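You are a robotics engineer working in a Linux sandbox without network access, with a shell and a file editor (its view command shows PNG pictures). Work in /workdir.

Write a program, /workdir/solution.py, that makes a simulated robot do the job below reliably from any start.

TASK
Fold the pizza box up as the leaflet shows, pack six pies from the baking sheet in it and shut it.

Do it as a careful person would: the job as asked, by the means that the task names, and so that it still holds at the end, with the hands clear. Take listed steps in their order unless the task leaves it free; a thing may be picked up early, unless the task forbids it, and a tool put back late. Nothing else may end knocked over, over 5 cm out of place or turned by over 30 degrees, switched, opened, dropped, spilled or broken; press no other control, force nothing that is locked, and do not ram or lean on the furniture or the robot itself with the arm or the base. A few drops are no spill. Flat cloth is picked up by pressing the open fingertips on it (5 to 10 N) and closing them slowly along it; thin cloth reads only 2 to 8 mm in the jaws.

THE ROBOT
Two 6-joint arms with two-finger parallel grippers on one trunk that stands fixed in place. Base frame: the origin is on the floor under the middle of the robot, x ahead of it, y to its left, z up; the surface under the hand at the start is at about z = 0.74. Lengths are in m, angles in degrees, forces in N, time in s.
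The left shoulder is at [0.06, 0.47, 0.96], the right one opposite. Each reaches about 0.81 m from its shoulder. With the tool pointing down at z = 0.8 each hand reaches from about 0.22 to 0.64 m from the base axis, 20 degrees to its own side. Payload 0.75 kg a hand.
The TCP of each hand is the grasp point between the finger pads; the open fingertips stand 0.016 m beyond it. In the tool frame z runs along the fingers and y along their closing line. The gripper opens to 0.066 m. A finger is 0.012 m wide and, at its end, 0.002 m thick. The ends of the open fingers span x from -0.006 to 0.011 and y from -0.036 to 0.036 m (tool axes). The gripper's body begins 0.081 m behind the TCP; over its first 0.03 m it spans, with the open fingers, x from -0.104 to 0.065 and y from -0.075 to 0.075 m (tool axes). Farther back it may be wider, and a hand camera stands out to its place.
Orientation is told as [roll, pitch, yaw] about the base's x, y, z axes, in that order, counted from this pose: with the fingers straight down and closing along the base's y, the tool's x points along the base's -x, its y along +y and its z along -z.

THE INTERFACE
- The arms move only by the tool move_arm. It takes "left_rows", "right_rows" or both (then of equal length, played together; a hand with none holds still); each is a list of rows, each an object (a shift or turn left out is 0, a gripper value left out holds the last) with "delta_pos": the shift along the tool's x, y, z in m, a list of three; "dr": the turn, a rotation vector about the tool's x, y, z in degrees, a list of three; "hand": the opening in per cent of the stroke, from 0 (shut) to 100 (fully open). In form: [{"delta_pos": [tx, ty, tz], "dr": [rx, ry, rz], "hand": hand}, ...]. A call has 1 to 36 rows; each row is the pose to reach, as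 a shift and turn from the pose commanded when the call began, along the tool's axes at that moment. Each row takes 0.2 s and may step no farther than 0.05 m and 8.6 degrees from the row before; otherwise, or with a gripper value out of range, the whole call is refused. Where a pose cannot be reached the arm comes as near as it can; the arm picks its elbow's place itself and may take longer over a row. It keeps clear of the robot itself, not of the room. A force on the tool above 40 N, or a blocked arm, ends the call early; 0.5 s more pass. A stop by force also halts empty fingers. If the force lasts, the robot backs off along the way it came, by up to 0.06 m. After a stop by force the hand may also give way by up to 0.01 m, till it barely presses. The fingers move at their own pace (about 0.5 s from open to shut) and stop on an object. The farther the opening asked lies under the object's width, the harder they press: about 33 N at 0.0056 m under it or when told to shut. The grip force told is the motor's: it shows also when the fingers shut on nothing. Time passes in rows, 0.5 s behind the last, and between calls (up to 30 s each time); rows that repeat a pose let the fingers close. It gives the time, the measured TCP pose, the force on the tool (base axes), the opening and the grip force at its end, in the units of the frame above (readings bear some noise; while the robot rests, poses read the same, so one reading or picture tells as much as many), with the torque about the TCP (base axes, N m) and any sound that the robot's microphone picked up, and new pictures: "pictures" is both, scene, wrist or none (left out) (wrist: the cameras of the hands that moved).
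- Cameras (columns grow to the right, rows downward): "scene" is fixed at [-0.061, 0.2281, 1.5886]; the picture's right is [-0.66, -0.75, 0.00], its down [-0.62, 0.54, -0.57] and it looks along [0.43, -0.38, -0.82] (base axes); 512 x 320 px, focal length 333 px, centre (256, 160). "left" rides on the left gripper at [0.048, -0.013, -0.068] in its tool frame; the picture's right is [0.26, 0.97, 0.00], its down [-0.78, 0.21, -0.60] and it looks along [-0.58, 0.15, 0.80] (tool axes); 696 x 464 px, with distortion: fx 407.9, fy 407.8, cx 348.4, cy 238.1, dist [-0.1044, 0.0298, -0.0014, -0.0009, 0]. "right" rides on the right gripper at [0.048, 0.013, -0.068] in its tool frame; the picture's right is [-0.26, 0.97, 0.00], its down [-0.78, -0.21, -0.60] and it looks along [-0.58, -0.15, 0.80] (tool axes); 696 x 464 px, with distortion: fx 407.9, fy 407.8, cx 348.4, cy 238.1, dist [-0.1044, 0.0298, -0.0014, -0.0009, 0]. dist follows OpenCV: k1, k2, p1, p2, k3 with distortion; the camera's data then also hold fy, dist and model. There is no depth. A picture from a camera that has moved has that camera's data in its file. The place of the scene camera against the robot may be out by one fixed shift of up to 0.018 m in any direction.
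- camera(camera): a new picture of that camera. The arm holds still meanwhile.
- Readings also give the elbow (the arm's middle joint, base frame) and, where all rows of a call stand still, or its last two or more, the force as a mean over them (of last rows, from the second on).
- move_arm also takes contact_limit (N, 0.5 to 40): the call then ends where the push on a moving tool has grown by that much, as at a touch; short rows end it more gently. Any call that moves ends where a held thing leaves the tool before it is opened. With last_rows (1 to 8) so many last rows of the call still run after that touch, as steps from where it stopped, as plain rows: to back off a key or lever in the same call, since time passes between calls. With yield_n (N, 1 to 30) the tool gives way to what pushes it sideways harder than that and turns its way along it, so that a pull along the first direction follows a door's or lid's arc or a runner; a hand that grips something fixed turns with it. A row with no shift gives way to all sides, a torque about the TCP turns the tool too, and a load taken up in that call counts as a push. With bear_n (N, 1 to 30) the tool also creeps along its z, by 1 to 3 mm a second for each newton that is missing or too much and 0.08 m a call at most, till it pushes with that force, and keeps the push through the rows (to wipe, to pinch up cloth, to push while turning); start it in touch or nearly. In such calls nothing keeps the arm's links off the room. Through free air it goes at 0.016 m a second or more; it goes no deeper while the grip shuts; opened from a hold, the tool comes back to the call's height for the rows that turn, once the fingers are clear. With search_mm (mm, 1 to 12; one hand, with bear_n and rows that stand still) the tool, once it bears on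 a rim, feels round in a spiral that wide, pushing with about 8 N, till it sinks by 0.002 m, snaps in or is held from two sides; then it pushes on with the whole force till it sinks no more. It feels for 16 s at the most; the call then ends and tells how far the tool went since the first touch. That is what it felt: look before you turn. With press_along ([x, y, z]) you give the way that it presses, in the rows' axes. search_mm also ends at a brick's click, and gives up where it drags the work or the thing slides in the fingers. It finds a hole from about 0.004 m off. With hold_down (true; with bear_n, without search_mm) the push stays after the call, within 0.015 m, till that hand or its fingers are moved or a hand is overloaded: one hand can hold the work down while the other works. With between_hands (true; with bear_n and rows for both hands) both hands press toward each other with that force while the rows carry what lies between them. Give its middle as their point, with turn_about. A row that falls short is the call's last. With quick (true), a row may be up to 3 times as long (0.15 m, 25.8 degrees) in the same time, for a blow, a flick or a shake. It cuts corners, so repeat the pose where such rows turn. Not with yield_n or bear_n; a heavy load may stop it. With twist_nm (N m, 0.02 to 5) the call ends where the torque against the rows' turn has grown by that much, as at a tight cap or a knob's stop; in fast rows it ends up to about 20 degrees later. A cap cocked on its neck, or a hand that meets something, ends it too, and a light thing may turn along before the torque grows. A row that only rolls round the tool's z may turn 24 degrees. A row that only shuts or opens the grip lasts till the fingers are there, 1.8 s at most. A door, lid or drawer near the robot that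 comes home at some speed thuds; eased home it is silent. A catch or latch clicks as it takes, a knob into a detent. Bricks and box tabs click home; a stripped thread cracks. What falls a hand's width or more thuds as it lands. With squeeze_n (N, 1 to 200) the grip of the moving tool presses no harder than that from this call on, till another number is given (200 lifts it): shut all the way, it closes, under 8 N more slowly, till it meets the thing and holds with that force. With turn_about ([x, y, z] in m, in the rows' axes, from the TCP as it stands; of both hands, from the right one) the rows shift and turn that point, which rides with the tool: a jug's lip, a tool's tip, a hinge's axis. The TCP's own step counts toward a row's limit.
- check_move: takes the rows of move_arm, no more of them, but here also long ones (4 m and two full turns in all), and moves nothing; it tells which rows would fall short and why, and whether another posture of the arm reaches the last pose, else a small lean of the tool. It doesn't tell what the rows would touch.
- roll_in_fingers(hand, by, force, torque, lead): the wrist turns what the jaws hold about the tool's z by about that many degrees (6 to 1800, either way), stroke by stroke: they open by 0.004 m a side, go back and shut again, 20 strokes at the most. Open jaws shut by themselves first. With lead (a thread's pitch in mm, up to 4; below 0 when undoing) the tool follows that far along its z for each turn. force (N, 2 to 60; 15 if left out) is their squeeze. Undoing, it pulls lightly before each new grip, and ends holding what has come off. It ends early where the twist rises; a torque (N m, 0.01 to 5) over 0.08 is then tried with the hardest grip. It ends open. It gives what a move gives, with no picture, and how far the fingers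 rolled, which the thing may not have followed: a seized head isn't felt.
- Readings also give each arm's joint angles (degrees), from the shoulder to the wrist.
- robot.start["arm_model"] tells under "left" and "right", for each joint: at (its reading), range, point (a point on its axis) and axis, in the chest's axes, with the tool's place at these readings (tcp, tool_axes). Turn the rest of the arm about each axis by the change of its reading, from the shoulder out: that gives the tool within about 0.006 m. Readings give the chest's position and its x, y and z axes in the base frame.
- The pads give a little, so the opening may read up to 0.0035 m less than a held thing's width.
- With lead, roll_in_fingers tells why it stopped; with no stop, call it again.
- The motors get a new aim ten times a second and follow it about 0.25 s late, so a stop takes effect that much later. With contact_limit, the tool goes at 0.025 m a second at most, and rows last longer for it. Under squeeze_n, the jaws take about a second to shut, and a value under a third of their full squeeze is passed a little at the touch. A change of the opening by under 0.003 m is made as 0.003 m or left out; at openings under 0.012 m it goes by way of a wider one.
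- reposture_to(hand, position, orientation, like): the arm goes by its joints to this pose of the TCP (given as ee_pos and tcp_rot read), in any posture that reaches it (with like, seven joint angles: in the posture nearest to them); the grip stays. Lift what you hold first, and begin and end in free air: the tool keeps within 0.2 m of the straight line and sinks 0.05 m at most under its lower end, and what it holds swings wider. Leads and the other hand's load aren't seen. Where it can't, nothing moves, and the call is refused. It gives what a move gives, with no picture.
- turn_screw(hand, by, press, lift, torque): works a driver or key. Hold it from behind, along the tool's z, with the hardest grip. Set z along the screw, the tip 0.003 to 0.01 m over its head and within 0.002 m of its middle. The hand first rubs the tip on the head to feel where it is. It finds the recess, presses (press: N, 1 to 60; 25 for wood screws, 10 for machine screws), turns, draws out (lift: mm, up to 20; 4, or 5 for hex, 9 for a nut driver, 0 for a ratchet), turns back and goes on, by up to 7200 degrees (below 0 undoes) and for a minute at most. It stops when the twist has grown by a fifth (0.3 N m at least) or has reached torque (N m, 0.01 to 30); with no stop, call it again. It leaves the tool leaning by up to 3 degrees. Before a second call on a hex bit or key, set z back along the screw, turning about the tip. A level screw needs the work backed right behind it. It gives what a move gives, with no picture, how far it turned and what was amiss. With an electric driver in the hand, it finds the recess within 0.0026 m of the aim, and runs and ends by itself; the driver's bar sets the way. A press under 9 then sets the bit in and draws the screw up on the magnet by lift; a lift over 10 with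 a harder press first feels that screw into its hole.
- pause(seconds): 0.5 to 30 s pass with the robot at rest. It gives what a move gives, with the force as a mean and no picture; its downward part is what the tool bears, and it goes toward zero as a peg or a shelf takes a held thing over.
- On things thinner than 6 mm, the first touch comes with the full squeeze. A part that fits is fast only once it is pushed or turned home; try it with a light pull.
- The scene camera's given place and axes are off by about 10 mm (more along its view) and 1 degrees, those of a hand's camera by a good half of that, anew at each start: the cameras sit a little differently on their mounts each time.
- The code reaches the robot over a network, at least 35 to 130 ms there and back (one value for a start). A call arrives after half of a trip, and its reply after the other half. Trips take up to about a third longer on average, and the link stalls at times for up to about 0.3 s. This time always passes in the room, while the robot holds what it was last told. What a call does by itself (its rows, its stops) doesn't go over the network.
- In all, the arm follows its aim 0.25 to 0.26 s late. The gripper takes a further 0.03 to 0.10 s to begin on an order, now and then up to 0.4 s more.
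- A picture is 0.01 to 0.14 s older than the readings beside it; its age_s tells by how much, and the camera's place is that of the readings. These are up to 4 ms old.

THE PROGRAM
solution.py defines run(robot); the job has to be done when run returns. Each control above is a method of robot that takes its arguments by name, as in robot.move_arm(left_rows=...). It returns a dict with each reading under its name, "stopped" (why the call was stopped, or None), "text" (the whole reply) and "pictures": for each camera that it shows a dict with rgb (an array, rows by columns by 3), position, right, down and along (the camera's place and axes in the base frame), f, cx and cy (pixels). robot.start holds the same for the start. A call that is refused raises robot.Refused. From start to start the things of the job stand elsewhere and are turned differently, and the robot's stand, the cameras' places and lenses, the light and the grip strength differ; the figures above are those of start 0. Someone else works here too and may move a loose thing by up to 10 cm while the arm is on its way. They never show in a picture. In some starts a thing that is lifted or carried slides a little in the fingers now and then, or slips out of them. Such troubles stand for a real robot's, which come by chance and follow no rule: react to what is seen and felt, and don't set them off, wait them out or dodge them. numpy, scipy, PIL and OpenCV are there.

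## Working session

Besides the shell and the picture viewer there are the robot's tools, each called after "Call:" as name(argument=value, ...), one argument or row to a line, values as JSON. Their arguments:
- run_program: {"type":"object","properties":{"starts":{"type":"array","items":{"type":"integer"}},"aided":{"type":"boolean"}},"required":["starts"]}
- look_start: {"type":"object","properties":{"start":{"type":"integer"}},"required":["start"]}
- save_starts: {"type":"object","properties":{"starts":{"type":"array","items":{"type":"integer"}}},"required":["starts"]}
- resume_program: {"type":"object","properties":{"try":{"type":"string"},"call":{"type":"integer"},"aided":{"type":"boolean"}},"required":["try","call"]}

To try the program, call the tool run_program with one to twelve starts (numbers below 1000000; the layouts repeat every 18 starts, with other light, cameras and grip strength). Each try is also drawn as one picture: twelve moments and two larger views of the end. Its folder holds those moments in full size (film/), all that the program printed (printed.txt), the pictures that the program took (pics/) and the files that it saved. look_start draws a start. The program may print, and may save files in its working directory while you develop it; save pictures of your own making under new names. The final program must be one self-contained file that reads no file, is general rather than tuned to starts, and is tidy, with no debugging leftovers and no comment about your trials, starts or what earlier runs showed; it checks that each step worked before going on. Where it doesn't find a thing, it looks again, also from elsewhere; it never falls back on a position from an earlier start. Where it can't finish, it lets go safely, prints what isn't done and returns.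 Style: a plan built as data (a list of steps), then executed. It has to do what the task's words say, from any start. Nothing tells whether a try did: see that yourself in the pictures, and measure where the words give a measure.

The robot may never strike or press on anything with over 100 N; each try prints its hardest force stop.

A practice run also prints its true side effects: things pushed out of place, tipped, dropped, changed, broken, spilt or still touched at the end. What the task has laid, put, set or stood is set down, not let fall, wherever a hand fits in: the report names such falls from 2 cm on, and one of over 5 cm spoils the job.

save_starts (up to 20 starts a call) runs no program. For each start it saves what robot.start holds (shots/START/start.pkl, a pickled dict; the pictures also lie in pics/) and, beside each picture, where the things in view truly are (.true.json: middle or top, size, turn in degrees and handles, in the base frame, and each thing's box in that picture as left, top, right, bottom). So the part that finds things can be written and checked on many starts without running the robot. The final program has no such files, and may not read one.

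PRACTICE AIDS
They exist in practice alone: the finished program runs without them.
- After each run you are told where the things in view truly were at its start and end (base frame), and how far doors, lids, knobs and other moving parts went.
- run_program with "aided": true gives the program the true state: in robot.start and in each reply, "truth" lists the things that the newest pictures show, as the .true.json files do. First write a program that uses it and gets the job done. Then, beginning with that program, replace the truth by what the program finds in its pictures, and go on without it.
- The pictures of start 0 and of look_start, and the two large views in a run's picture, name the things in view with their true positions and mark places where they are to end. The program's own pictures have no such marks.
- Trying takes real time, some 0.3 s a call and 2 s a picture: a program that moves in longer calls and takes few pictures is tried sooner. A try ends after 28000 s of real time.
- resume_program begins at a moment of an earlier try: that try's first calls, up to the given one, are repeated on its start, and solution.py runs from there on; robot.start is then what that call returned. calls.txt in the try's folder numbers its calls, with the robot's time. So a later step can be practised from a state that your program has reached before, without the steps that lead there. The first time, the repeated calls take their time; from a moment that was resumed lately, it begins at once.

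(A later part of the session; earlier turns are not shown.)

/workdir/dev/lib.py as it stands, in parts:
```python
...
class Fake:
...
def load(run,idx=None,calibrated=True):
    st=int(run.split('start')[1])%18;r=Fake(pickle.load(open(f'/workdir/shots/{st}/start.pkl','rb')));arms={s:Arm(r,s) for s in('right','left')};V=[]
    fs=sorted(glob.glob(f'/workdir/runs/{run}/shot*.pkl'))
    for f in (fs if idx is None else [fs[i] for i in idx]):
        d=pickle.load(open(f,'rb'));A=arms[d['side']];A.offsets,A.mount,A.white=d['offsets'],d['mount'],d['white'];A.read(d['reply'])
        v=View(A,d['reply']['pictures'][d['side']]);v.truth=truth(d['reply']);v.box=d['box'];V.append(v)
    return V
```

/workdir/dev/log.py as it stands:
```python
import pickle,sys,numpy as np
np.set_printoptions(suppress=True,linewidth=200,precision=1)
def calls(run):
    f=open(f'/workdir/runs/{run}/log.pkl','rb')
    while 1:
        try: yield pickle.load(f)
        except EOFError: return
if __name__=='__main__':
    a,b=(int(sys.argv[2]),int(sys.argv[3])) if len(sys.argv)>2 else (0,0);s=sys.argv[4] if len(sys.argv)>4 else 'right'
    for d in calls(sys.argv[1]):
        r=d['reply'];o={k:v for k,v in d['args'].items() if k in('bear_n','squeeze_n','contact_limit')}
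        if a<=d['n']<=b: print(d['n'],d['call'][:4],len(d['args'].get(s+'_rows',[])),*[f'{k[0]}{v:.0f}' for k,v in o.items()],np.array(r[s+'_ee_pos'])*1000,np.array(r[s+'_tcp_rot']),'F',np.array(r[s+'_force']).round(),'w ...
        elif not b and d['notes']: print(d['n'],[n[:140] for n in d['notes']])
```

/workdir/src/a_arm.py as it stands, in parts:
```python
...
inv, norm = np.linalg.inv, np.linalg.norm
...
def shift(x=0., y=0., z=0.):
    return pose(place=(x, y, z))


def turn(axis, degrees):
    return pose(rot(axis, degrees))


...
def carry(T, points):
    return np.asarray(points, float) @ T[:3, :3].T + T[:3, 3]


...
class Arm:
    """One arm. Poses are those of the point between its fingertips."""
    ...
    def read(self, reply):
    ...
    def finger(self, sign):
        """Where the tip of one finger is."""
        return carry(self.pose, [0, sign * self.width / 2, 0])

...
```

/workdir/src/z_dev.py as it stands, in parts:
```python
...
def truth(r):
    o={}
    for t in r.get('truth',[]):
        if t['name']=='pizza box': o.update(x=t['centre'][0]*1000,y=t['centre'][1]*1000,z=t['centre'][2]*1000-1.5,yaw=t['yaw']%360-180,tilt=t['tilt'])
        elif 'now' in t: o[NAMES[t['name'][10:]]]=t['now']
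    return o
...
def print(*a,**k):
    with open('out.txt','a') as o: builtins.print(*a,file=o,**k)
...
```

Call:
run_program(
  starts=[1,2,5,7,11,13,14,16],
  aided=true,
)

```text
start 1: the program ran to its end; ended at 981 s after 469 calls; force stops 4, the hardest at 62 N; side effects: pie box front is still touched; pie box inner is still touched; picture: runs/075_start1/film.png
truly, at the start (base frame, m): pizza box middle [0.398, -0.317, 0.741], turned 166.0 degrees; pie middle [0.398, 0.188, 0.755], turned 155.0 degrees; pizza box inside top [0.398, -0.318, 0.743], turned 166.0 degrees; pie middle [0.252, 0.074, 0.755], turned -20.0 degrees; pie middle [0.287, 0.149, 0.755], turned -57.0 degrees; pie middle [0.323, 0.224, 0.755], turned -94.0 degrees; pie middle [0.362, 0.113, 0.755], turned -168.0 degrees; pie middle [0.327, 0.039, 0.755], turned -131.0 degrees; baking sheet middle [0.325, 0.131, 0.744], turned 155.0 degrees; pizza box right front ear middle [0.306, -0.158, 0.741], turned to -0.0 degrees (shut 90.0, open 0.0); pizza box inner wall middle [0.443, -0.132, 0.741], turned to 0.0 degrees (shut 90.0, open 0.0); pizza box wall top middle [0.436, -0.16, 0.741], turned to -0.0 degrees (shut 90.0, open 0.0); pizza box right side middle [0.274, -0.286, 0.741], turned to 0.0 degrees (shut 90.0, open 0.0); pizza box front wall middle [0.429, -0.188, 0.741], turned to -0.0 degrees (shut 90.0, open 0.0); pizza box left front ear middle [0.553, -0.218, 0.741], turned to -0.0 degrees (shut 90.0, open 0.0)
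truly, at the end (base frame, m): pizza box middle [0.392, -0.369, 0.8], turned -175.0 degrees; pie middle [0.398, 0.188, 0.755], turned 155.0 degrees; pizza box inside top [0.393, -0.371, 0.801], turned -175.0 degrees; pie middle [0.252, 0.074, 0.755], turned -20.0 degrees; pie middle [0.287, 0.149, 0.755], turned -57.0 degrees; pie middle [0.323, 0.224, 0.755], turned -94.0 degrees; pie middle [0.362, 0.113, 0.755], turned -168.0 degrees; pie middle [0.327, 0.039, 0.755], turned -131.0 degrees; pizza box inner wall middle [0.385, -0.29, 0.846], turned to 54.0 degrees (shut 90.0, open 0.0); pizza box front wall middle [0.384, -0.269, 0.846], turned to 88.3 degrees (shut 90.0, open 0.0); pizza box wall top middle [0.384, -0.277, 0.87], turned to 92.6 degrees (shut 90.0, open 0.0); pizza box left front ear middle [0.456, -0.267, 0.845], turned to 89.5 degrees (shut 90.0, open 0.0); pizza box right front ear middle [0.312, -0.28, 0.845], turned to 89.5 degrees (shut 90.0, open 0.0); pizza box left side middle [0.494, -0.365, 0.825], turned to 89.4 degrees (shut 90.0, open 0.0); pizza box right side middle [0.292, -0.383, 0.825], turned to 90.0 degrees (shut 90.0, open 0.0); pizza box left back ear middle [0.477, -0.478, 0.803], turned to 70.5 degrees (shut 90.0, open 0.0)
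truly, parts that move: pizza box right front ear turns from 90 (shut) to 0 (open) degrees: -0 at the start, -47.9 to 128.3 on the way, 89.5 at the end; pizza box inner wall turns from 90 (shut) to 0 (open) degrees: 0 at the start, -1.1 to 70.5 on the way, 54 at the end; pizza box wall top turns from 90 (shut) to 0 (open) degrees: -0 at the start, -0 to 125.1 on the way, 92.6 at the end; pizza box right side turns from 90 (shut) to 0 (open) degrees: 0 at the start, 0 to 151.4 on the way, 90 at the end; pizza box front wall turns from 90 (shut) to 0 (open) degrees: -0 at the start, -0.1 to 91.5 on the way, 88.3 at the end; pizza box left front ear turns from 90 (shut) to 0 (open) degrees: -0 at the start, -4.9 to 123.5 on the way, 89.5 at the end; pizza box right back ear turns from 90 (shut) to 0 (open) degrees: 0 at the start, -47.8 to 116.4 on the way, 67.9 at the end; pizza box back wall turns from 90 (shut) to 0 (open) degrees: -0 at the start, -0.1 to 0.2 on the way, -0 at the end
TROUBLE the tabs of the front wall have not clicked home 469

start 2: the program ran to its end; ended at 1181 s after 574 calls; force stops 4, the hardest at 56 N; side effects: none; picture: runs/075_start2/film.png
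truly, at the start (base frame, m): pizza box middle [0.45, -0.35, 0.741], turned 167.0 degrees; pie middle [0.624, 0.153, 0.755], turned -25.0 degrees; pizza box inside top [0.449, -0.352, 0.743], turned 167.0 degrees; pie middle [0.46, 0.178, 0.755], turned -99.0 degrees; pie middle [0.447, 0.096, 0.755], turned 12.0 degrees; pie middle [0.542, 0.165, 0.755], turned -62.0 degrees; pie middle [0.611, 0.071, 0.755], turned 86.0 degrees; pie middle [0.529, 0.083, 0.755], turned 49.0 degrees; pizza box right front ear middle [0.356, -0.192, 0.741], turned to -0.0 degrees (shut 90.0, open 0.0); pizza box front wall middle [0.48, -0.221, 0.741], turned to -0.0 degrees (shut 90.0, open 0.0); pizza box right side middle [0.326, -0.321, 0.741], turned to 0.0 degrees (shut 90.0, open 0.0); pizza box wall top middle [0.486, -0.193, 0.741], turned to -0.0 degrees (shut 90.0, open 0.0); pizza box inner wall middle [0.493, -0.166, 0.741], turned to 0.0 degrees (shut 90.0, open 0.0); pizza box left front ear middle [0.604, -0.25, 0.741], turned to -0.0 degrees (shut 90.0, open 0.0); pizza box right back ear middle [0.296, -0.45, 0.741], turned to 0.0 degrees (shut 90.0, open 0.0); pizza box left side middle [0.574, -0.379, 0.741], turned to 0.0 degrees (shut 90.0, open 0.0)
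truly, at the end (base frame, m): pizza box middle [0.413, -0.428, 0.742], turned -177.0 degrees; pie middle [0.624, 0.153, 0.755], turned -25.0 degrees; pizza box inside top [0.413, -0.43, 0.743], turned -177.0 degrees; pie middle [0.46, 0.178, 0.755], turned -99.0 degrees; pie middle [0.447, 0.096, 0.755], turned 12.0 degrees; pie middle [0.542, 0.165, 0.755], turned -62.0 degrees; pie middle [0.611, 0.071, 0.755], turned 86.0 degrees; pie middle [0.529, 0.083, 0.755], turned 49.0 degrees; pizza box inner wall middle [0.404, -0.276, 0.789], turned to 18.8 degrees (shut 90.0, open 0.0); pizza box wall top middle [0.404, -0.273, 0.761], turned to 60.9 degrees (shut 90.0, open 0.0); pizza box front wall middle [0.405, -0.298, 0.75], turned to 18.6 degrees (shut 90.0, open 0.0); pizza box left front ear middle [0.483, -0.31, 0.77], turned to 68.8 degrees (shut 90.0, open 0.0); pizza box right front ear middle [0.333, -0.324, 0.768], turned to 78.4 degrees (shut 90.0, open 0.0); pizza box left side middle [0.517, -0.422, 0.767], turned to 83.5 degrees (shut 90.0, open 0.0); pizza box right side middle [0.311, -0.435, 0.767], turned to 88.6 degrees (shut 90.0, open 0.0); pizza box left back ear middle [0.497, -0.535, 0.77], turned to 73.8 degrees (shut 90.0, open 0.0)
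truly, parts that move: pizza box right front ear turns from 90 (shut) to 0 (open) degrees: -0 at the start, -56.5 to 132.7 on the way, 78.4 at the end; pizza box front wall turns from 90 (shut) to 0 (open) degrees: -0 at the start, -0.1 to 95.6 on the way, 18.6 at the end; pizza box right side turns from 90 (shut) to 0 (open) degrees: 0 at the start, 0 to 154.1 on the way, 88.6 at the end; pizza box wall top turns from 90 (shut) to 0 (open) degrees: -0 at the start, -0 to 105.6 on the way, 60.9 at the end; pizza box inner wall turns from 90 (shut) to 0 (open) degrees: 0 at the start, -0.5 to 46.4 on the way, 18.8 at the end; pizza box left front ear turns from 90 (shut) to 0 (open) degrees: -0 at the start, -28.3 to 123 on the way, 68.8 at the end; pizza box right back ear turns from 90 (shut) to 0 (open) degrees: 0 at the start, -56.4 to 113.3 on the way, 65.7 at the end; pizza box left side turns from 90 (shut) to 0 (open) degrees: 0 at the start, 0 to 146.9 on the way, 83.5 at the end
TROUBLE the tabs of the front wall have not clicked home 574

start 5: the program ran to its end; ended at 1146 s after 574 calls; force stops 11, the hardest at 54 N; side effects: pie box front is still touched; pie box inner is still touched; picture: runs/075_start5/film.png
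truly, at the start (base frame, m): pizza box middle [0.393, -0.109, 0.741], turned -163.0 degrees; pie middle [0.472, 0.185, 0.755], turned 154.0 degrees; pizza box inside top [0.393, -0.111, 0.743], turned -163.0 degrees; pie middle [0.486, 0.267, 0.755], turned -95.0 degrees; pie middle [0.636, 0.157, 0.755], turned 80.0 degrees; pie middle [0.65, 0.239, 0.755], turned -169.0 degrees; pie middle [0.554, 0.171, 0.755], turned 117.0 degrees; pie middle [0.568, 0.253, 0.755], turned -132.0 degrees; pizza box right front ear middle [0.232, -0.021, 0.741], turned to -0.0 degrees (shut 90.0, open 0.0); pizza box right side middle [0.272, -0.147, 0.741], turned to 0.0 degrees (shut 90.0, open 0.0); pizza box front wall middle [0.353, 0.017, 0.741], turned to -0.0 degrees (shut 90.0, open 0.0); pizza box wall top middle [0.344, 0.045, 0.741], turned to -0.0 degrees (shut 90.0, open 0.0); pizza box inner wall middle [0.336, 0.072, 0.741], turned to 0.0 degrees (shut 90.0, open 0.0); baking sheet middle [0.561, 0.212, 0.744], turned 80.0 degrees; pizza box left front ear middle [0.474, 0.055, 0.741], turned to -0.0 degrees (shut 90.0, open 0.0); pizza box right back ear middle [0.311, -0.273, 0.741], turned to 0.0 degrees (shut 90.0, open 0.0)
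truly, at the end (base frame, m): pizza box middle [0.38, -0.353, 0.798], turned -179.0 degrees; pie middle [0.472, 0.185, 0.755], turned 154.0 degrees; pizza box inside top [0.38, -0.355, 0.799], turned -179.0 degrees; pie middle [0.636, 0.157, 0.755], turned 80.0 degrees; pie middle [0.65, 0.239, 0.755], turned -169.0 degrees; pie middle [0.554, 0.171, 0.755], turned 117.0 degrees; pie middle [0.568, 0.253, 0.755], turned -132.0 degrees; pizza box inner wall middle [0.379, -0.273, 0.844], turned to 51.7 degrees (shut 90.0, open 0.0); pizza box front wall middle [0.378, -0.252, 0.843], turned to 88.4 degrees (shut 90.0, open 0.0); pizza box wall top middle [0.379, -0.26, 0.868], turned to 94.9 degrees (shut 90.0, open 0.0); pizza box left front ear middle [0.451, -0.255, 0.843], turned to 89.5 degrees (shut 90.0, open 0.0); pizza box right front ear middle [0.306, -0.257, 0.843], turned to 89.5 degrees (shut 90.0, open 0.0); pizza box left side middle [0.482, -0.356, 0.823], turned to 89.8 degrees (shut 90.0, open 0.0); pizza box right side middle [0.278, -0.359, 0.823], turned to 89.9 degrees (shut 90.0, open 0.0); pizza box left back ear middle [0.456, -0.467, 0.802], turned to 71.7 degrees (shut 90.0, open 0.0); pizza box right back ear middle [0.307, -0.47, 0.802], turned to 69.3 degrees (shut 90.0, open 0.0)
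truly, parts that move: pizza box right front ear turns from 90 (shut) to 0 (open) degrees: -0 at the start, -33.5 to 139 on the way, 89.5 at the end; pizza box right side turns from 90 (shut) to 0 (open) degrees: 0 at the start, 0 to 149.4 on the way, 89.9 at the end; pizza box front wall turns from 90 (shut) to 0 (open) degrees: -0 at the start, -0.1 to 98.3 on the way, 88.4 at the end; pizza box wall top turns from 90 (shut) to 0 (open) degrees: -0 at the start, -0 to 128.8 on the way, 94.9 at the end; pizza box inner wall turns from 90 (shut) to 0 (open) degrees: 0 at the start, -0.1 to 70.8 on the way, 51.7 at the end; pizza box left front ear turns from 90 (shut) to 0 (open) degrees: -0 at the start, -8 to 130 on the way, 89.5 at the end; pizza box right back ear turns from 90 (shut) to 0 (open) degrees: 0 at the start, -34.1 to 120.3 on the way, 69.3 at the end; pizza box right lid wing turns from 90 (shut) to 0 (open) degrees: 0 at the start, 0 to 0.1 on the way, 0.1 at the end
TROUBLE the tabs of the front wall have not clicked home 574

start 7: the program ran to its end; ended at 1083 s after 521 calls; force stops 0; side effects: none; picture: runs/075_start7/film.png
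truly, at the start (base frame, m): pizza box middle [0.467, -0.282, 0.741], turned 166.0 degrees; pie middle [0.421, 0.079, 0.755], turned -76.0 degrees; pizza box inside top [0.467, -0.283, 0.743], turned 166.0 degrees; pie middle [0.501, 0.1, 0.755], turned -39.0 degrees; pie middle [0.602, 0.04, 0.755], turned 109.0 degrees; pie middle [0.441, -0.001, 0.755], turned 35.0 degrees; pie middle [0.582, 0.12, 0.755], turned -2.0 degrees; pie middle [0.522, 0.019, 0.755], turned 72.0 degrees; pizza box right front ear middle [0.377, -0.122, 0.741], turned to -0.0 degrees (shut 90.0, open 0.0); pizza box right side middle [0.344, -0.251, 0.741], turned to 0.0 degrees (shut 90.0, open 0.0); pizza box front wall middle [0.5, -0.153, 0.741], turned to -0.0 degrees (shut 90.0, open 0.0); pizza box wall top middle [0.507, -0.125, 0.741], turned to -0.0 degrees (shut 90.0, open 0.0); pizza box inner wall middle [0.514, -0.098, 0.741], turned to 0.0 degrees (shut 90.0, open 0.0); pizza box right back ear middle [0.312, -0.378, 0.741], turned to 0.0 degrees (shut 90.0, open 0.0); baking sheet middle [0.512, 0.06, 0.744], turned -76.0 degrees; pizza box back wall middle [0.435, -0.41, 0.741], turned to -0.0 degrees (shut 90.0, open 0.0)
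truly, at the end (base frame, m): pizza box middle [0.42, -0.333, 0.742], turned -176.0 degrees; pie middle [0.421, 0.08, 0.755], turned -76.0 degrees; pizza box inside top [0.42, -0.335, 0.743], turned -176.0 degrees; pie middle [0.502, 0.1, 0.755], turned -39.0 degrees; pie middle [0.603, 0.04, 0.755], turned 109.0 degrees; pie middle [0.442, -0.001, 0.755], turned 35.0 degrees; pie middle [0.582, 0.121, 0.755], turned -2.0 degrees; pie middle [0.522, 0.02, 0.755], turned 72.0 degrees; pizza box inner wall middle [0.413, -0.228, 0.793], turned to 53.4 degrees (shut 90.0, open 0.0); pizza box wall top middle [0.411, -0.201, 0.787], turned to 63.5 degrees (shut 90.0, open 0.0); pizza box front wall middle [0.412, -0.213, 0.763], turned to 57.1 degrees (shut 90.0, open 0.0); pizza box right front ear middle [0.341, -0.234, 0.767], turned to 87.5 degrees (shut 90.0, open 0.0); pizza box left front ear middle [0.485, -0.224, 0.768], turned to 87.0 degrees (shut 90.0, open 0.0); pizza box right side middle [0.319, -0.34, 0.767], turned to 89.7 degrees (shut 90.0, open 0.0); pizza box left side middle [0.522, -0.326, 0.767], turned to 89.0 degrees (shut 90.0, open 0.0); pizza box left back ear middle [0.502, -0.44, 0.767], turned to 72.2 degrees (shut 90.0, open 0.0)
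truly, parts that move: pizza box right front ear turns from 90 (shut) to 0 (open) degrees: -0 at the start, -42.3 to 135.7 on the way, 87.5 at the end; pizza box right side turns from 90 (shut) to 0 (open) degrees: 0 at the start, 0 to 152.2 on the way, 89.7 at the end; pizza box front wall turns from 90 (shut) to 0 (open) degrees: -0 at the start, -0.3 to 97.8 on the way, 57.1 at the end; pizza box wall top turns from 90 (shut) to 0 (open) degrees: -0 at the start, -0 to 114.8 on the way, 63.5 at the end; pizza box inner wall turns from 90 (shut) to 0 (open) degrees: 0 at the start, -1.3 to 110.3 on the way, 53.4 at the end; pizza box right back ear turns from 90 (shut) to 0 (open) degrees: 0 at the start, -42.6 to 119.2 on the way, 68.2 at the end; pizza box back wall turns from 90 (shut) to 0 (open) degrees: -0 at the start, -0.8 to 0.1 on the way, -0 at the end; pizza box right lid wing turns from 90 (shut) to 0 (open) degrees: 0 at the start, 0 to 0 on the way, 0 at the end
TROUBLE the tabs of the front wall have not clicked home 521

start 11: the program ran to its end; ended at 1005 s after 495 calls; force stops 7, the hardest at 64 N; side effects: none; picture: runs/075_start11/film.png
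truly, at the start (base frame, m): pizza box middle [0.385, -0.356, 0.741], turned 153.0 degrees; pie middle [0.459, 0.07, 0.755], turned -113.0 degrees; pizza box inside top [0.384, -0.357, 0.743], turned 153.0 degrees; pie middle [0.542, 0.083, 0.755], turned -150.0 degrees; pie middle [0.377, 0.057, 0.755], turned -76.0 degrees; pie middle [0.39, -0.025, 0.755], turned 173.0 degrees; pie middle [0.472, -0.012, 0.755], turned 136.0 degrees; pie middle [0.554, 0.001, 0.755], turned 99.0 degrees; pizza box front wall middle [0.444, -0.238, 0.741], turned to -0.0 degrees (shut 90.0, open 0.0); pizza box wall top middle [0.458, -0.212, 0.741], turned to -0.0 degrees (shut 90.0, open 0.0); pizza box inner wall middle [0.47, -0.187, 0.741], turned to 0.0 degrees (shut 90.0, open 0.0); pizza box right front ear middle [0.331, -0.18, 0.741], turned to 0.0 degrees (shut 90.0, open 0.0); pizza box right side middle [0.271, -0.298, 0.741], turned to 0.0 degrees (shut 90.0, open 0.0); pizza box left front ear middle [0.558, -0.295, 0.741], turned to -0.0 degrees (shut 90.0, open 0.0); baking sheet middle [0.466, 0.029, 0.744], turned 99.0 degrees; pizza box left side middle [0.498, -0.413, 0.741], turned to 0.0 degrees (shut 90.0, open 0.0)
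truly, at the end (base frame, m): pizza box middle [0.415, -0.432, 0.742], turned -175.0 degrees; pie middle [0.459, 0.07, 0.755], turned -113.0 degrees; pizza box inside top [0.415, -0.433, 0.743], turned -175.0 degrees; pie middle [0.542, 0.083, 0.755], turned -150.0 degrees; pie middle [0.377, 0.057, 0.755], turned -76.0 degrees; pie middle [0.39, -0.025, 0.755], turned 173.0 degrees; pie middle [0.472, -0.012, 0.755], turned 136.0 degrees; pie middle [0.554, 0.001, 0.755], turned 99.0 degrees; pizza box inner wall middle [0.404, -0.293, 0.801], turned to 1.5 degrees (shut 90.0, open 0.0); pizza box wall top middle [0.403, -0.285, 0.774], turned to 72.6 degrees (shut 90.0, open 0.0); pizza box front wall middle [0.405, -0.304, 0.756], turned to 34.4 degrees (shut 90.0, open 0.0); pizza box right front ear middle [0.328, -0.329, 0.772], turned to 77.4 degrees (shut 90.0, open 0.0); pizza box left front ear middle [0.484, -0.316, 0.772], turned to 77.4 degrees (shut 90.0, open 0.0); pizza box right side middle [0.309, -0.44, 0.767], turned to 78.6 degrees (shut 90.0, open 0.0); pizza box left side middle [0.521, -0.423, 0.767], turned to 79.8 degrees (shut 90.0, open 0.0); pizza box left back ear middle [0.504, -0.537, 0.771], turned to 70.9 degrees (shut 90.0, open 0.0)
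truly, parts that move: pizza box front wall turns from 90 (shut) to 0 (open) degrees: -0 at the start, -0.1 to 100 on the way, 34.4 at the end; pizza box wall top turns from 90 (shut) to 0 (open) degrees: -0 at the start, -0 to 122.2 on the way, 72.6 at the end; pizza box inner wall turns from 90 (shut) to 0 (open) degrees: 0 at the start, -1.2 to 14.7 on the way, 1.5 at the end; pizza box right front ear turns from 90 (shut) to 0 (open) degrees: 0 at the start, -2 to 132 on the way, 77.4 at the end; pizza box right side turns from 90 (shut) to 0 (open) degrees: 0 at the start, 0 to 135.4 on the way, 78.6 at the end; pizza box left front ear turns from 90 (shut) to 0 (open) degrees: -0 at the start, -3.5 to 130.7 on the way, 77.4 at the end; pizza box left side turns from 90 (shut) to 0 (open) degrees: 0 at the start, 0 to 135.7 on the way, 79.8 at the end; pizza box right back ear turns from 90 (shut) to 0 (open) degrees: 0 at the start, -2 to 116.6 on the way, 66.7 at the end
TROUBLE the tabs of the front wall have not clicked home 495

start 13: the program ran to its end; ended at 2268 s after 1156 calls; force stops 7, the hardest at 47 N; side effects: none; picture: runs/075_start13/film.png
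truly, at the start (base frame, m): pizza box middle [0.348, -0.313, 0.741], turned -178.0 degrees; pie middle [0.236, 0.046, 0.755], turned -86.0 degrees; pizza box inside top [0.348, -0.314, 0.743], turned -178.0 degrees; pie middle [0.401, 0.057, 0.755], turned -12.0 degrees; pie middle [0.324, -0.031, 0.755], turned 62.0 degrees; pie middle [0.242, -0.037, 0.755], turned 25.0 degrees; pie middle [0.319, 0.051, 0.755], turned -49.0 degrees; pie middle [0.407, -0.026, 0.755], turned 99.0 degrees; baking sheet middle [0.322, 0.01, 0.744], turned -86.0 degrees; pizza box front wall middle [0.344, -0.18, 0.741], turned to -0.0 degrees (shut 90.0, open 0.0); pizza box inner wall middle [0.342, -0.123, 0.741], turned to 0.0 degrees (shut 90.0, open 0.0); pizza box wall top middle [0.343, -0.152, 0.741], turned to -0.0 degrees (shut 90.0, open 0.0); pizza box left front ear middle [0.471, -0.176, 0.741], turned to -0.0 degrees (shut 90.0, open 0.0); pizza box right front ear middle [0.217, -0.184, 0.741], turned to -0.0 degrees (shut 90.0, open 0.0); pizza box left side middle [0.475, -0.309, 0.741], turned to 0.0 degrees (shut 90.0, open 0.0); pizza box right side middle [0.221, -0.317, 0.741], turned to 0.0 degrees (shut 90.0, open 0.0)
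truly, at the end (base frame, m): pizza box middle [0.4, -0.258, 0.742], turned 178.0 degrees; pie middle [0.236, 0.046, 0.755], turned -86.0 degrees; pizza box inside top [0.4, -0.26, 0.743], turned 178.0 degrees; pie middle [0.401, 0.057, 0.755], turned -12.0 degrees; pie middle [0.324, -0.031, 0.755], turned 62.0 degrees; pie middle [0.242, -0.037, 0.755], turned 25.0 degrees; pie middle [0.319, 0.051, 0.755], turned -49.0 degrees; pie middle [0.407, -0.026, 0.755], turned 99.0 degrees; pizza box right lid wing middle [0.284, -0.517, 0.76], turned to 62.7 degrees (shut 90.0, open 0.0); pizza box lid middle [0.391, -0.517, 0.741], turned to 0.0 degrees (shut 90.0, open 0.0); pizza box right back ear middle [0.32, -0.37, 0.767], turned to 66.3 degrees (shut 90.0, open 0.0); pizza box back wall middle [0.395, -0.39, 0.742], turned to -0.0 degrees (shut 90.0, open 0.0); pizza box lid flap middle [0.387, -0.639, 0.742], turned to 0.5 degrees (shut 90.0, open 0.0); pizza box left lid wing middle [0.484, -0.524, 0.762], turned to 98.8 degrees (shut 90.0, open 0.0); pizza box left back ear middle [0.469, -0.372, 0.766], turned to 72.4 degrees (shut 90.0, open 0.0); pizza box right side middle [0.298, -0.254, 0.767], turned to 89.2 degrees (shut 90.0, open 0.0)
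truly, parts that move: pizza box front wall turns from 90 (shut) to 0 (open) degrees: -0 at the start, -0.1 to 94.3 on the way, 89.5 at the end; pizza box inner wall turns from 90 (shut) to 0 (open) degrees: 0 at the start, -1.1 to 108.3 on the way, 98 at the end; pizza box wall top turns from 90 (shut) to 0 (open) degrees: -0 at the start, -0.1 to 131.5 on the way, 81.1 at the end; pizza box left front ear turns from 90 (shut) to 0 (open) degrees: -0 at the start, -12.8 to 115.6 on the way, 89.6 at the end; pizza box right front ear turns from 90 (shut) to 0 (open) degrees: -0 at the start, -26.3 to 127.9 on the way, 89.6 at the end; pizza box left side turns from 90 (shut) to 0 (open) degrees: 0 at the start, 0 to 142 on the way, 91.4 at the end; pizza box right side turns from 90 (shut) to 0 (open) degrees: 0 at the start, 0 to 147 on the way, 89.2 at the end; pizza box back wall turns from 90 (shut) to 0 (open) degrees: -0 at the start, -0.1 to 0.1 on the way, -0 at the end
TROUBLE the near wing does not stay up 1156

start 14: the program ran to its end; ended at 1050 s after 514 calls; force stops 3, the hardest at 45 N; side effects: none; picture: runs/075_start14/film.png
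truly, at the start (base frame, m): pizza box middle [0.3, -0.251, 0.741], turned -161.0 degrees; pie middle [0.45, 0.109, 0.755], turned 154.0 degrees; pizza box inside top [0.3, -0.252, 0.743], turned -161.0 degrees; pie middle [0.338, 0.231, 0.755], turned -132.0 degrees; pie middle [0.389, 0.053, 0.755], turned 43.0 degrees; pie middle [0.333, 0.114, 0.755], turned 80.0 degrees; pie middle [0.394, 0.17, 0.755], turned -169.0 degrees; pie middle [0.276, 0.175, 0.755], turned 117.0 degrees; pizza box left front ear middle [0.376, -0.083, 0.741], turned to -0.0 degrees (shut 90.0, open 0.0); pizza box left side middle [0.42, -0.208, 0.741], turned to 0.0 degrees (shut 90.0, open 0.0); pizza box front wall middle [0.256, -0.126, 0.741], turned to -0.0 degrees (shut 90.0, open 0.0); pizza box wall top middle [0.246, -0.098, 0.741], turned to -0.0 degrees (shut 90.0, open 0.0); pizza box inner wall middle [0.237, -0.072, 0.741], turned to 0.0 degrees (shut 90.0, open 0.0); pizza box left back ear middle [0.463, -0.333, 0.741], turned to 0.0 degrees (shut 90.0, open 0.0); baking sheet middle [0.363, 0.142, 0.744], turned 43.0 degrees; box leaflet middle [0.651, -0.27, 0.873], turned -72.0 degrees
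truly, at the end (base frame, m): pizza box middle [0.39, -0.388, 0.742], turned -176.0 degrees; pie middle [0.45, 0.109, 0.755], turned 154.0 degrees; pizza box inside top [0.391, -0.39, 0.743], turned -176.0 degrees; pie middle [0.338, 0.231, 0.755], turned -132.0 degrees; pie middle [0.389, 0.053, 0.755], turned 43.0 degrees; pie middle [0.333, 0.114, 0.755], turned 80.0 degrees; pie middle [0.276, 0.175, 0.755], turned 117.0 degrees; pizza box inner wall middle [0.382, -0.262, 0.813], turned to -1.4 degrees (shut 90.0, open 0.0); pizza box wall top middle [0.381, -0.253, 0.786], turned to 54.2 degrees (shut 90.0, open 0.0); pizza box front wall middle [0.382, -0.267, 0.762], turned to 54.3 degrees (shut 90.0, open 0.0); pizza box right front ear middle [0.308, -0.287, 0.77], turned to 82.9 degrees (shut 90.0, open 0.0); pizza box left front ear middle [0.459, -0.276, 0.771], turned to 82.0 degrees (shut 90.0, open 0.0); pizza box right side middle [0.286, -0.396, 0.767], turned to 83.5 degrees (shut 90.0, open 0.0); pizza box left side middle [0.495, -0.381, 0.767], turned to 82.2 degrees (shut 90.0, open 0.0); pizza box left back ear middle [0.476, -0.495, 0.77], turned to 71.1 degrees (shut 90.0, open 0.0); pizza box right back ear middle [0.32, -0.508, 0.77], turned to 66.4 degrees (shut 90.0, open 0.0)
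truly, parts that move: pizza box left front ear turns from 90 (shut) to 0 (open) degrees: -0 at the start, -51.8 to 124.7 on the way, 82 at the end; pizza box left side turns from 90 (shut) to 0 (open) degrees: 0 at the start, 0 to 152.7 on the way, 82.2 at the end; pizza box front wall turns from 90 (shut) to 0 (open) degrees: -0 at the start, -0.1 to 96.4 on the way, 54.3 at the end; pizza box wall top turns from 90 (shut) to 0 (open) degrees: -0 at the start, -0 to 125.1 on the way, 54.2 at the end; pizza box inner wall turns from 90 (shut) to 0 (open) degrees: 0 at the start, -4.3 to 14.7 on the way, -1.4 at the end; pizza box left back ear turns from 90 (shut) to 0 (open) degrees: 0 at the start, -51.7 to 124 on the way, 71.1 at the end; pizza box back wall turns from 90 (shut) to 0 (open) degrees: -0 at the start, -0.1 to 0.1 on the way, -0 at the end; pizza box right back ear turns from 90 (shut) to 0 (open) degrees: 0 at the start, -45.4 to 113.9 on the way, 66.4 at the end
TROUBLE the tabs of the front wall have not clicked home 514

start 16: the program ran to its end; ended at 1190 s after 599 calls; force stops 18, the hardest at 68 N; side effects: none; picture: runs/075_start16/film.png
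truly, at the start (base frame, m): pizza box middle [0.287, -0.304, 0.741], turned -165.0 degrees; pie middle [0.432, 0.062, 0.755], turned -150.0 degrees; pizza box inside top [0.288, -0.305, 0.743], turned -165.0 degrees; pie middle [0.359, 0.154, 0.755], turned -76.0 degrees; pie middle [0.349, 0.072, 0.755], turned -39.0 degrees; pie middle [0.339, -0.01, 0.755], turned -2.0 degrees; pie middle [0.422, -0.02, 0.755], turned -113.0 degrees; pie middle [0.442, 0.144, 0.755], turned 173.0 degrees; baking sheet middle [0.39, 0.067, 0.744], turned 173.0 degrees; pizza box left side middle [0.41, -0.271, 0.741], turned to 0.0 degrees (shut 90.0, open 0.0); pizza box left front ear middle [0.376, -0.143, 0.741], turned to -0.0 degrees (shut 90.0, open 0.0); pizza box front wall middle [0.254, -0.176, 0.741], turned to -0.0 degrees (shut 90.0, open 0.0); pizza box wall top middle [0.246, -0.148, 0.741], turned to -0.0 degrees (shut 90.0, open 0.0); pizza box inner wall middle [0.239, -0.12, 0.741], turned to 0.0 degrees (shut 90.0, open 0.0); pizza box left back ear middle [0.444, -0.398, 0.741], turned to 0.0 degrees (shut 90.0, open 0.0); pizza box back wall middle [0.321, -0.431, 0.741], turned to -0.0 degrees (shut 90.0, open 0.0)
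truly, at the end (base frame, m): pizza box middle [0.437, -0.313, 0.742], turned -176.0 degrees; pie middle [0.432, 0.062, 0.755], turned -150.0 degrees; pizza box inside top [0.437, -0.315, 0.743], turned -176.0 degrees; pie middle [0.359, 0.154, 0.755], turned -76.0 degrees; pie middle [0.349, 0.072, 0.755], turned -39.0 degrees; pie middle [0.339, -0.01, 0.755], turned -2.0 degrees; pie middle [0.422, -0.02, 0.755], turned -113.0 degrees; pie middle [0.442, 0.144, 0.755], turned 173.0 degrees; pizza box inner wall middle [0.429, -0.201, 0.807], turned to 3.6 degrees (shut 90.0, open 0.0); pizza box wall top middle [0.428, -0.181, 0.787], turned to 74.4 degrees (shut 90.0, open 0.0); pizza box front wall middle [0.429, -0.193, 0.763], turned to 56.5 degrees (shut 90.0, open 0.0); pizza box right front ear middle [0.358, -0.214, 0.767], turned to 88.1 degrees (shut 90.0, open 0.0); pizza box left front ear middle [0.512, -0.2, 0.775], turned to 80.4 degrees (shut 90.0, open 0.0); pizza box right side middle [0.336, -0.32, 0.767], turned to 90.7 degrees (shut 90.0, open 0.0); pizza box left side middle [0.546, -0.306, 0.766], turned to 71.7 degrees (shut 90.0, open 0.0); pizza box right back ear middle [0.37, -0.431, 0.767], turned to 69.1 degrees (shut 90.0, open 0.0)
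truly, parts that move: pizza box left side turns from 90 (shut) to 0 (open) degrees: 0 at the start, 0 to 123.8 on the way, 71.7 at the end; pizza box left front ear turns from 90 (shut) to 0 (open) degrees: -0 at the start, -0.1 to 138.2 on the way, 80.4 at the end; pizza box front wall turns from 90 (shut) to 0 (open) degrees: -0 at the start, -0.1 to 97.8 on the way, 56.5 at the end; pizza box wall top turns from 90 (shut) to 0 (open) degrees: -0 at the start, -0.2 to 126 on the way, 74.4 at the end; pizza box inner wall turns from 90 (shut) to 0 (open) degrees: 0 at the start, -1 to 14.8 on the way, 3.6 at the end; pizza box left back ear turns from 90 (shut) to 0 (open) degrees: 0 at the start, 0 to 120.6 on the way, 70.4 at the end; pizza box back wall turns from 90 (shut) to 0 (open) degrees: -0 at the start, -0 to 0.2 on the way, -0 at the end; pizza box right side turns from 90 (shut) to 0 (open) degrees: 0 at the start, 0 to 150.8 on the way, 90.7 at the end
TROUBLE the tabs of the front wall have not clicked home 599
```

```bash
cd /workdir; cd dev; cat > st.py <<'E'
# truth at the end of each plan step / per call: st.py RUN a b
from lib import *
from log import calls
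import re
run=sys.argv[1];txt=open(f'/workdir/runs/{run}/out.txt').read()
marks={m[1]:int(m[2]) for m in re.finditer(r'== (.*) @ (\d+)',txt)}
a,b=(int(x) if x.isdigit() else [v for k,v in marks.items() if k.startswith(x)][0] for x in sys.argv[2:4])
A=Arm(Fake(pickle.load(open(f'/workdir/shots/{int(run.split("start")[1])%18}/start.pkl','rb'))),'right')
A.offsets=pickle.load(open(sorted(glob.glob(f'/workdir/runs/{run}/state*.pkl'))[0],'rb'))['right']['offsets'];t={};last=''
print(run,a,b)
for d in calls(run):
    t.update(truth(d['reply']))
    if a<d['n']<=b and 'right_ee_pos' in d['reply']:
        A.read(d['reply']);B=inv(shift(t['x'],t['y'],740)@turn(Z,t['yaw']));i,o=sorted((carry(B,A.finger(s)) for s in(1,-1)),key=lambda p:p[1])
        s=f"in{i[1]-106.6:.0f},{i[2]:.0f} out{o[1]-106.6:.0f},{o[2]:.0f} z{A.force[2]:.0f} g{A.grip:.0f} y{t['y']:.0f} {'T%.0f '%t['tilt'] if t['tilt']>1 else ''}W{t['front']:.0f}/{t['top']:.0f}/{t['lip']:.0f} E{t['far front ear']:.0f},{t['near front ear']:.0f} S{t['far side']:.0f},{t['near side']:.0f}"
        print(d['n'],s,*[n[17:50] if n.startswith('stop') else n[:20] for n in d['notes'] if n!='taken'])
E
python3 st.py 075_start1 roll_over end | head -34; for s in 2 5 7 11 13 14 16; do python3 st.py 075_start$s roll_over lock_front | sed -n '1p;5p;7p;8p;9p;10p;$p'; done
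```

```text
075_start1 428 469
429 in15,119 out39,119 z-0 g0 y-355 W48/60/0 E78,87 S79,90
430 in-5,119 out60,118 z1 g0 y-355 W48/60/0 E78,87 S79,90
431 in40,121 out100,120 z0 g0 y-355 W48/60/0 E78,87 S79,90
432 in32,84 out92,84 z1 g0 y-355 W48/60/0 E78,87 S79,90
433 in10,70 out70,70 z-1 g0 y-355 W52/83/1 E78,87 S78,89
434 in-37,58 out23,58 z-1 g0 y-375 W86/85/3 E120,89 S85,89
435 in-40,50 out20,50 z11 g0 y-376 W88/91/5 E124,90 S92,89
436 in-41,50 out16,49 z37 g2 y-375 W88/89/8 E123,90 S92,89
437 in-41,50 out14,49 z7 g0 y-375 W88/88/9 E123,90 S92,89 (right hand): the force on the to
438 in-39,50 out8,50 z5 g0 y-370 W88/89/8 E122,90 S92,89 (right hand): the force on the to
439 in-27,51 out7,51 z4 g3 y-374 W89/90/6 E120,90 S92,89 (right hand): the force on the to
440 in0,53 out0,53 z5 g26 y-381 W86/92/1 E100,89 S89,89
441 in-10,53 out22,54 z2 g0 y-387 W88/91/2 E99,90 S89,89
442 in-10,49 out22,50 z7 g1 y-387 W88/96/13 E94,90 S92,90 (right hand): the force on the to
443 in-9,50 out9,50 z3 g2 y-382 W87/97/10 E90,90 S90,90
444 in-8,50 out9,50 z5 g7 y-382 W87/97/10 E90,90 S90,90
445 in-7,50 out9,51 z5 g9 y-382 W87/97/10 E90,90 S90,90
446 in-6,51 out6,52 z10 g9 y-381 W87/97/10 E90,90 S90,90
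447 in-1,53 out-1,53 z10 g6 y-380 W86/95/6 E89,89 S90,90
448 in-1,53 out-1,53 z4 g5 y-380 W85/92/6 E89,89 S89,90
449 in1,54 out1,54 z5 g5 y-380 W83/92/6 E89,89 S89,90
450 in-12,53 out20,53 z4 g0 y-382 W84/92/7 E91,89 S89,90
451 in-25,15 out7,15 z6 g1 y-374 W89/97/52 E90,90 S90,90
452 in-21,14 out7,14 z4 g4 y-375 W89/98/57 E90,90 S90,90
453 in-17,14 out7,14 z7 g9 y-376 W89/97/62 E90,90 S90,90
454 in-17,14 out7,14 z5 g10 y-376 W89/97/62 E90,90 S90,90
455 in-17,12 out7,14 z9 g12 y-376 W89/97/63 E90,90 S90,90
456 in-18,9 out9,14 z7 g12 y-376 W90/90/69 E90,90 S89,90
457 in-17,10 out8,13 z3 g9 y-379 W89/93/68 E90,90 S90,90
458 in-16,12 out7,13 z6 g9 y-379 W89/93/68 E90,90 S90,90
459 in-25,11 out7,11 z2 g0 y-375 W89/96/56 E90,90 S90,90
460 in-25,11 out7,11 z2 g0 y-375 W89/96/56 E90,90 S90,90
461 in-19,11 out6,11 z2 g2 y-377 W89/97/62 E90,90 S90,90
075_start2 533 544
537 in11,85 out71,84 z3 g0 y-346 W53/53/21 E86,89 S87,92
539 in-48,55 out12,55 z-1 g0 y-355 W61/67/25 E86,89 S87,92
540 in-49,51 out11,52 z9 g1 y-355 W59/82/26 E86,89 S87,92
541 in-38,46 out18,47 z19 g4 y-355 W49/91/22 E86,88 S89,92
542 in-0,24 out47,24 z5 g0 y-405 W20/64/25 E71,86 S86,91
544 in23,11 out50,11 z4 g0 y-417 W20/61/25 E69,81 S84,89
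075_start5 532 544
536 in16,86 out75,86 z3 g0 y-342 W54/62/5 E82,87 S82,89
538 in9,68 out68,68 z2 g0 y-342 W54/79/5 E82,87 S82,89
539 in-37,58 out23,58 z-0 g0 y-361 W86/83/6 E113,89 S86,89
540 in-42,50 out18,50 z10 g0 y-361 W90/88/8 E118,91 S92,89
541 in-41,49 out16,49 z37 g3 y-361 W90/85/14 E117,90 S92,89
544 in-33,50 out4,51 z5 g0 y-355 W89/87/12 E114,90 S92,89 (right hand): the force on the to
075_start7 477 488
481 in17,85 out77,85 z2 g0 y-301 W53/58/0 E86,87 S88,90
483 in-47,59 out13,60 z-2 g0 y-324 W85/85/4 E90,89 S88,90
484 in-50,48 out10,48 z4 g0 y-325 W86/95/6 E91,90 S90,90
485 in-50,36 out7,36 z8 g0 y-324 W87/93/22 E89,89 S90,90
486 in-49,25 out-2,25 z7 g2 y-322 W88/98/29 E90,90 S90,90
488 in-32,16 out-3,17 z0 g3 y-327 W89/97/55 E90,90 S90,90 (right hand): the held thing left
075_start11 453 465
457 in17,86 out77,86 z2 g0 y-340 W55/60/-0 E80,80 S80,79
459 in6,70 out66,70 z3 g0 y-340 W57/78/1 E81,80 S79,78
460 in-41,60 out18,60 z0 g0 y-357 W90/80/2 E118,120 S84,83
461 in-43,56 out17,56 z20 g0 y-358 W92/77/9 E121,123 S86,86
462 in-43,50 out14,50 z30 g1 y-358 W92/84/11 E121,123 S92,92
465 in-35,51 out1,51 z5 g5 y-357 W91/88/7 E94,120 S91,92 (right hand): the force on the to
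075_start13 633 647
637 in19,84 out78,84 z2 g0 y-326 W51/63/-0 E82,85 S84,88
639 in21,86 out81,87 z-3 g0 y-326 W51/63/-0 E82,85 S84,88
640 in20,84 out79,84 z-0 g0 y-326 W51/63/-0 E82,85 S84,88
641 in3,73 out63,74 z0 g0 y-326 W54/80/1 E83,86 S84,87
642 in-42,60 out17,60 z-2 g0 y-347 W83/88/3 E107,97 S86,87
647 in-31,21 out2,22 z-0 g0 y-353 W88/86/61 E90,90 S89,89 (right hand): the held thing left
075_start14 472 484
476 in23,84 out83,84 z2 g0 y-335 W52/61/1 E88,87 S92,90
478 in8,69 out67,69 z3 g0 y-335 W55/81/1 E89,87 S92,90
479 in-46,56 out13,56 z-1 g0 y-349 W65/83/1 E89,88 S91,90
480 in-47,51 out13,51 z10 g0 y-349 W62/103/2 E88,88 S91,90
481 in-13,36 out42,36 z5 g1 y-381 W29/90/2 E84,84 S89,90
484 in9,10 out36,10 z5 g1 y-396 W46/71/2 E84,85 S87,88
075_start16 558 569
562 in19,83 out79,83 z2 g0 y-334 W54/60/0 E75,78 S72,92
564 in-37,59 out23,60 z3 g0 y-355 W86/82/2 E126,78 S79,92
565 in-38,54 out22,55 z14 g0 y-355 W86/82/10 E133,78 S86,92
566 in-39,50 out18,51 z37 g0 y-355 W87/87/10 E138,78 S92,92
567 in-38,51 out16,51 z6 g0 y-355 W87/89/8 E138,78 S92,92 (right hand): the force on the to
569 in-31,51 out5,52 z4 g3 y-353 W85/92/6 E134,78 S92,91 (right hand): the force on the to
```

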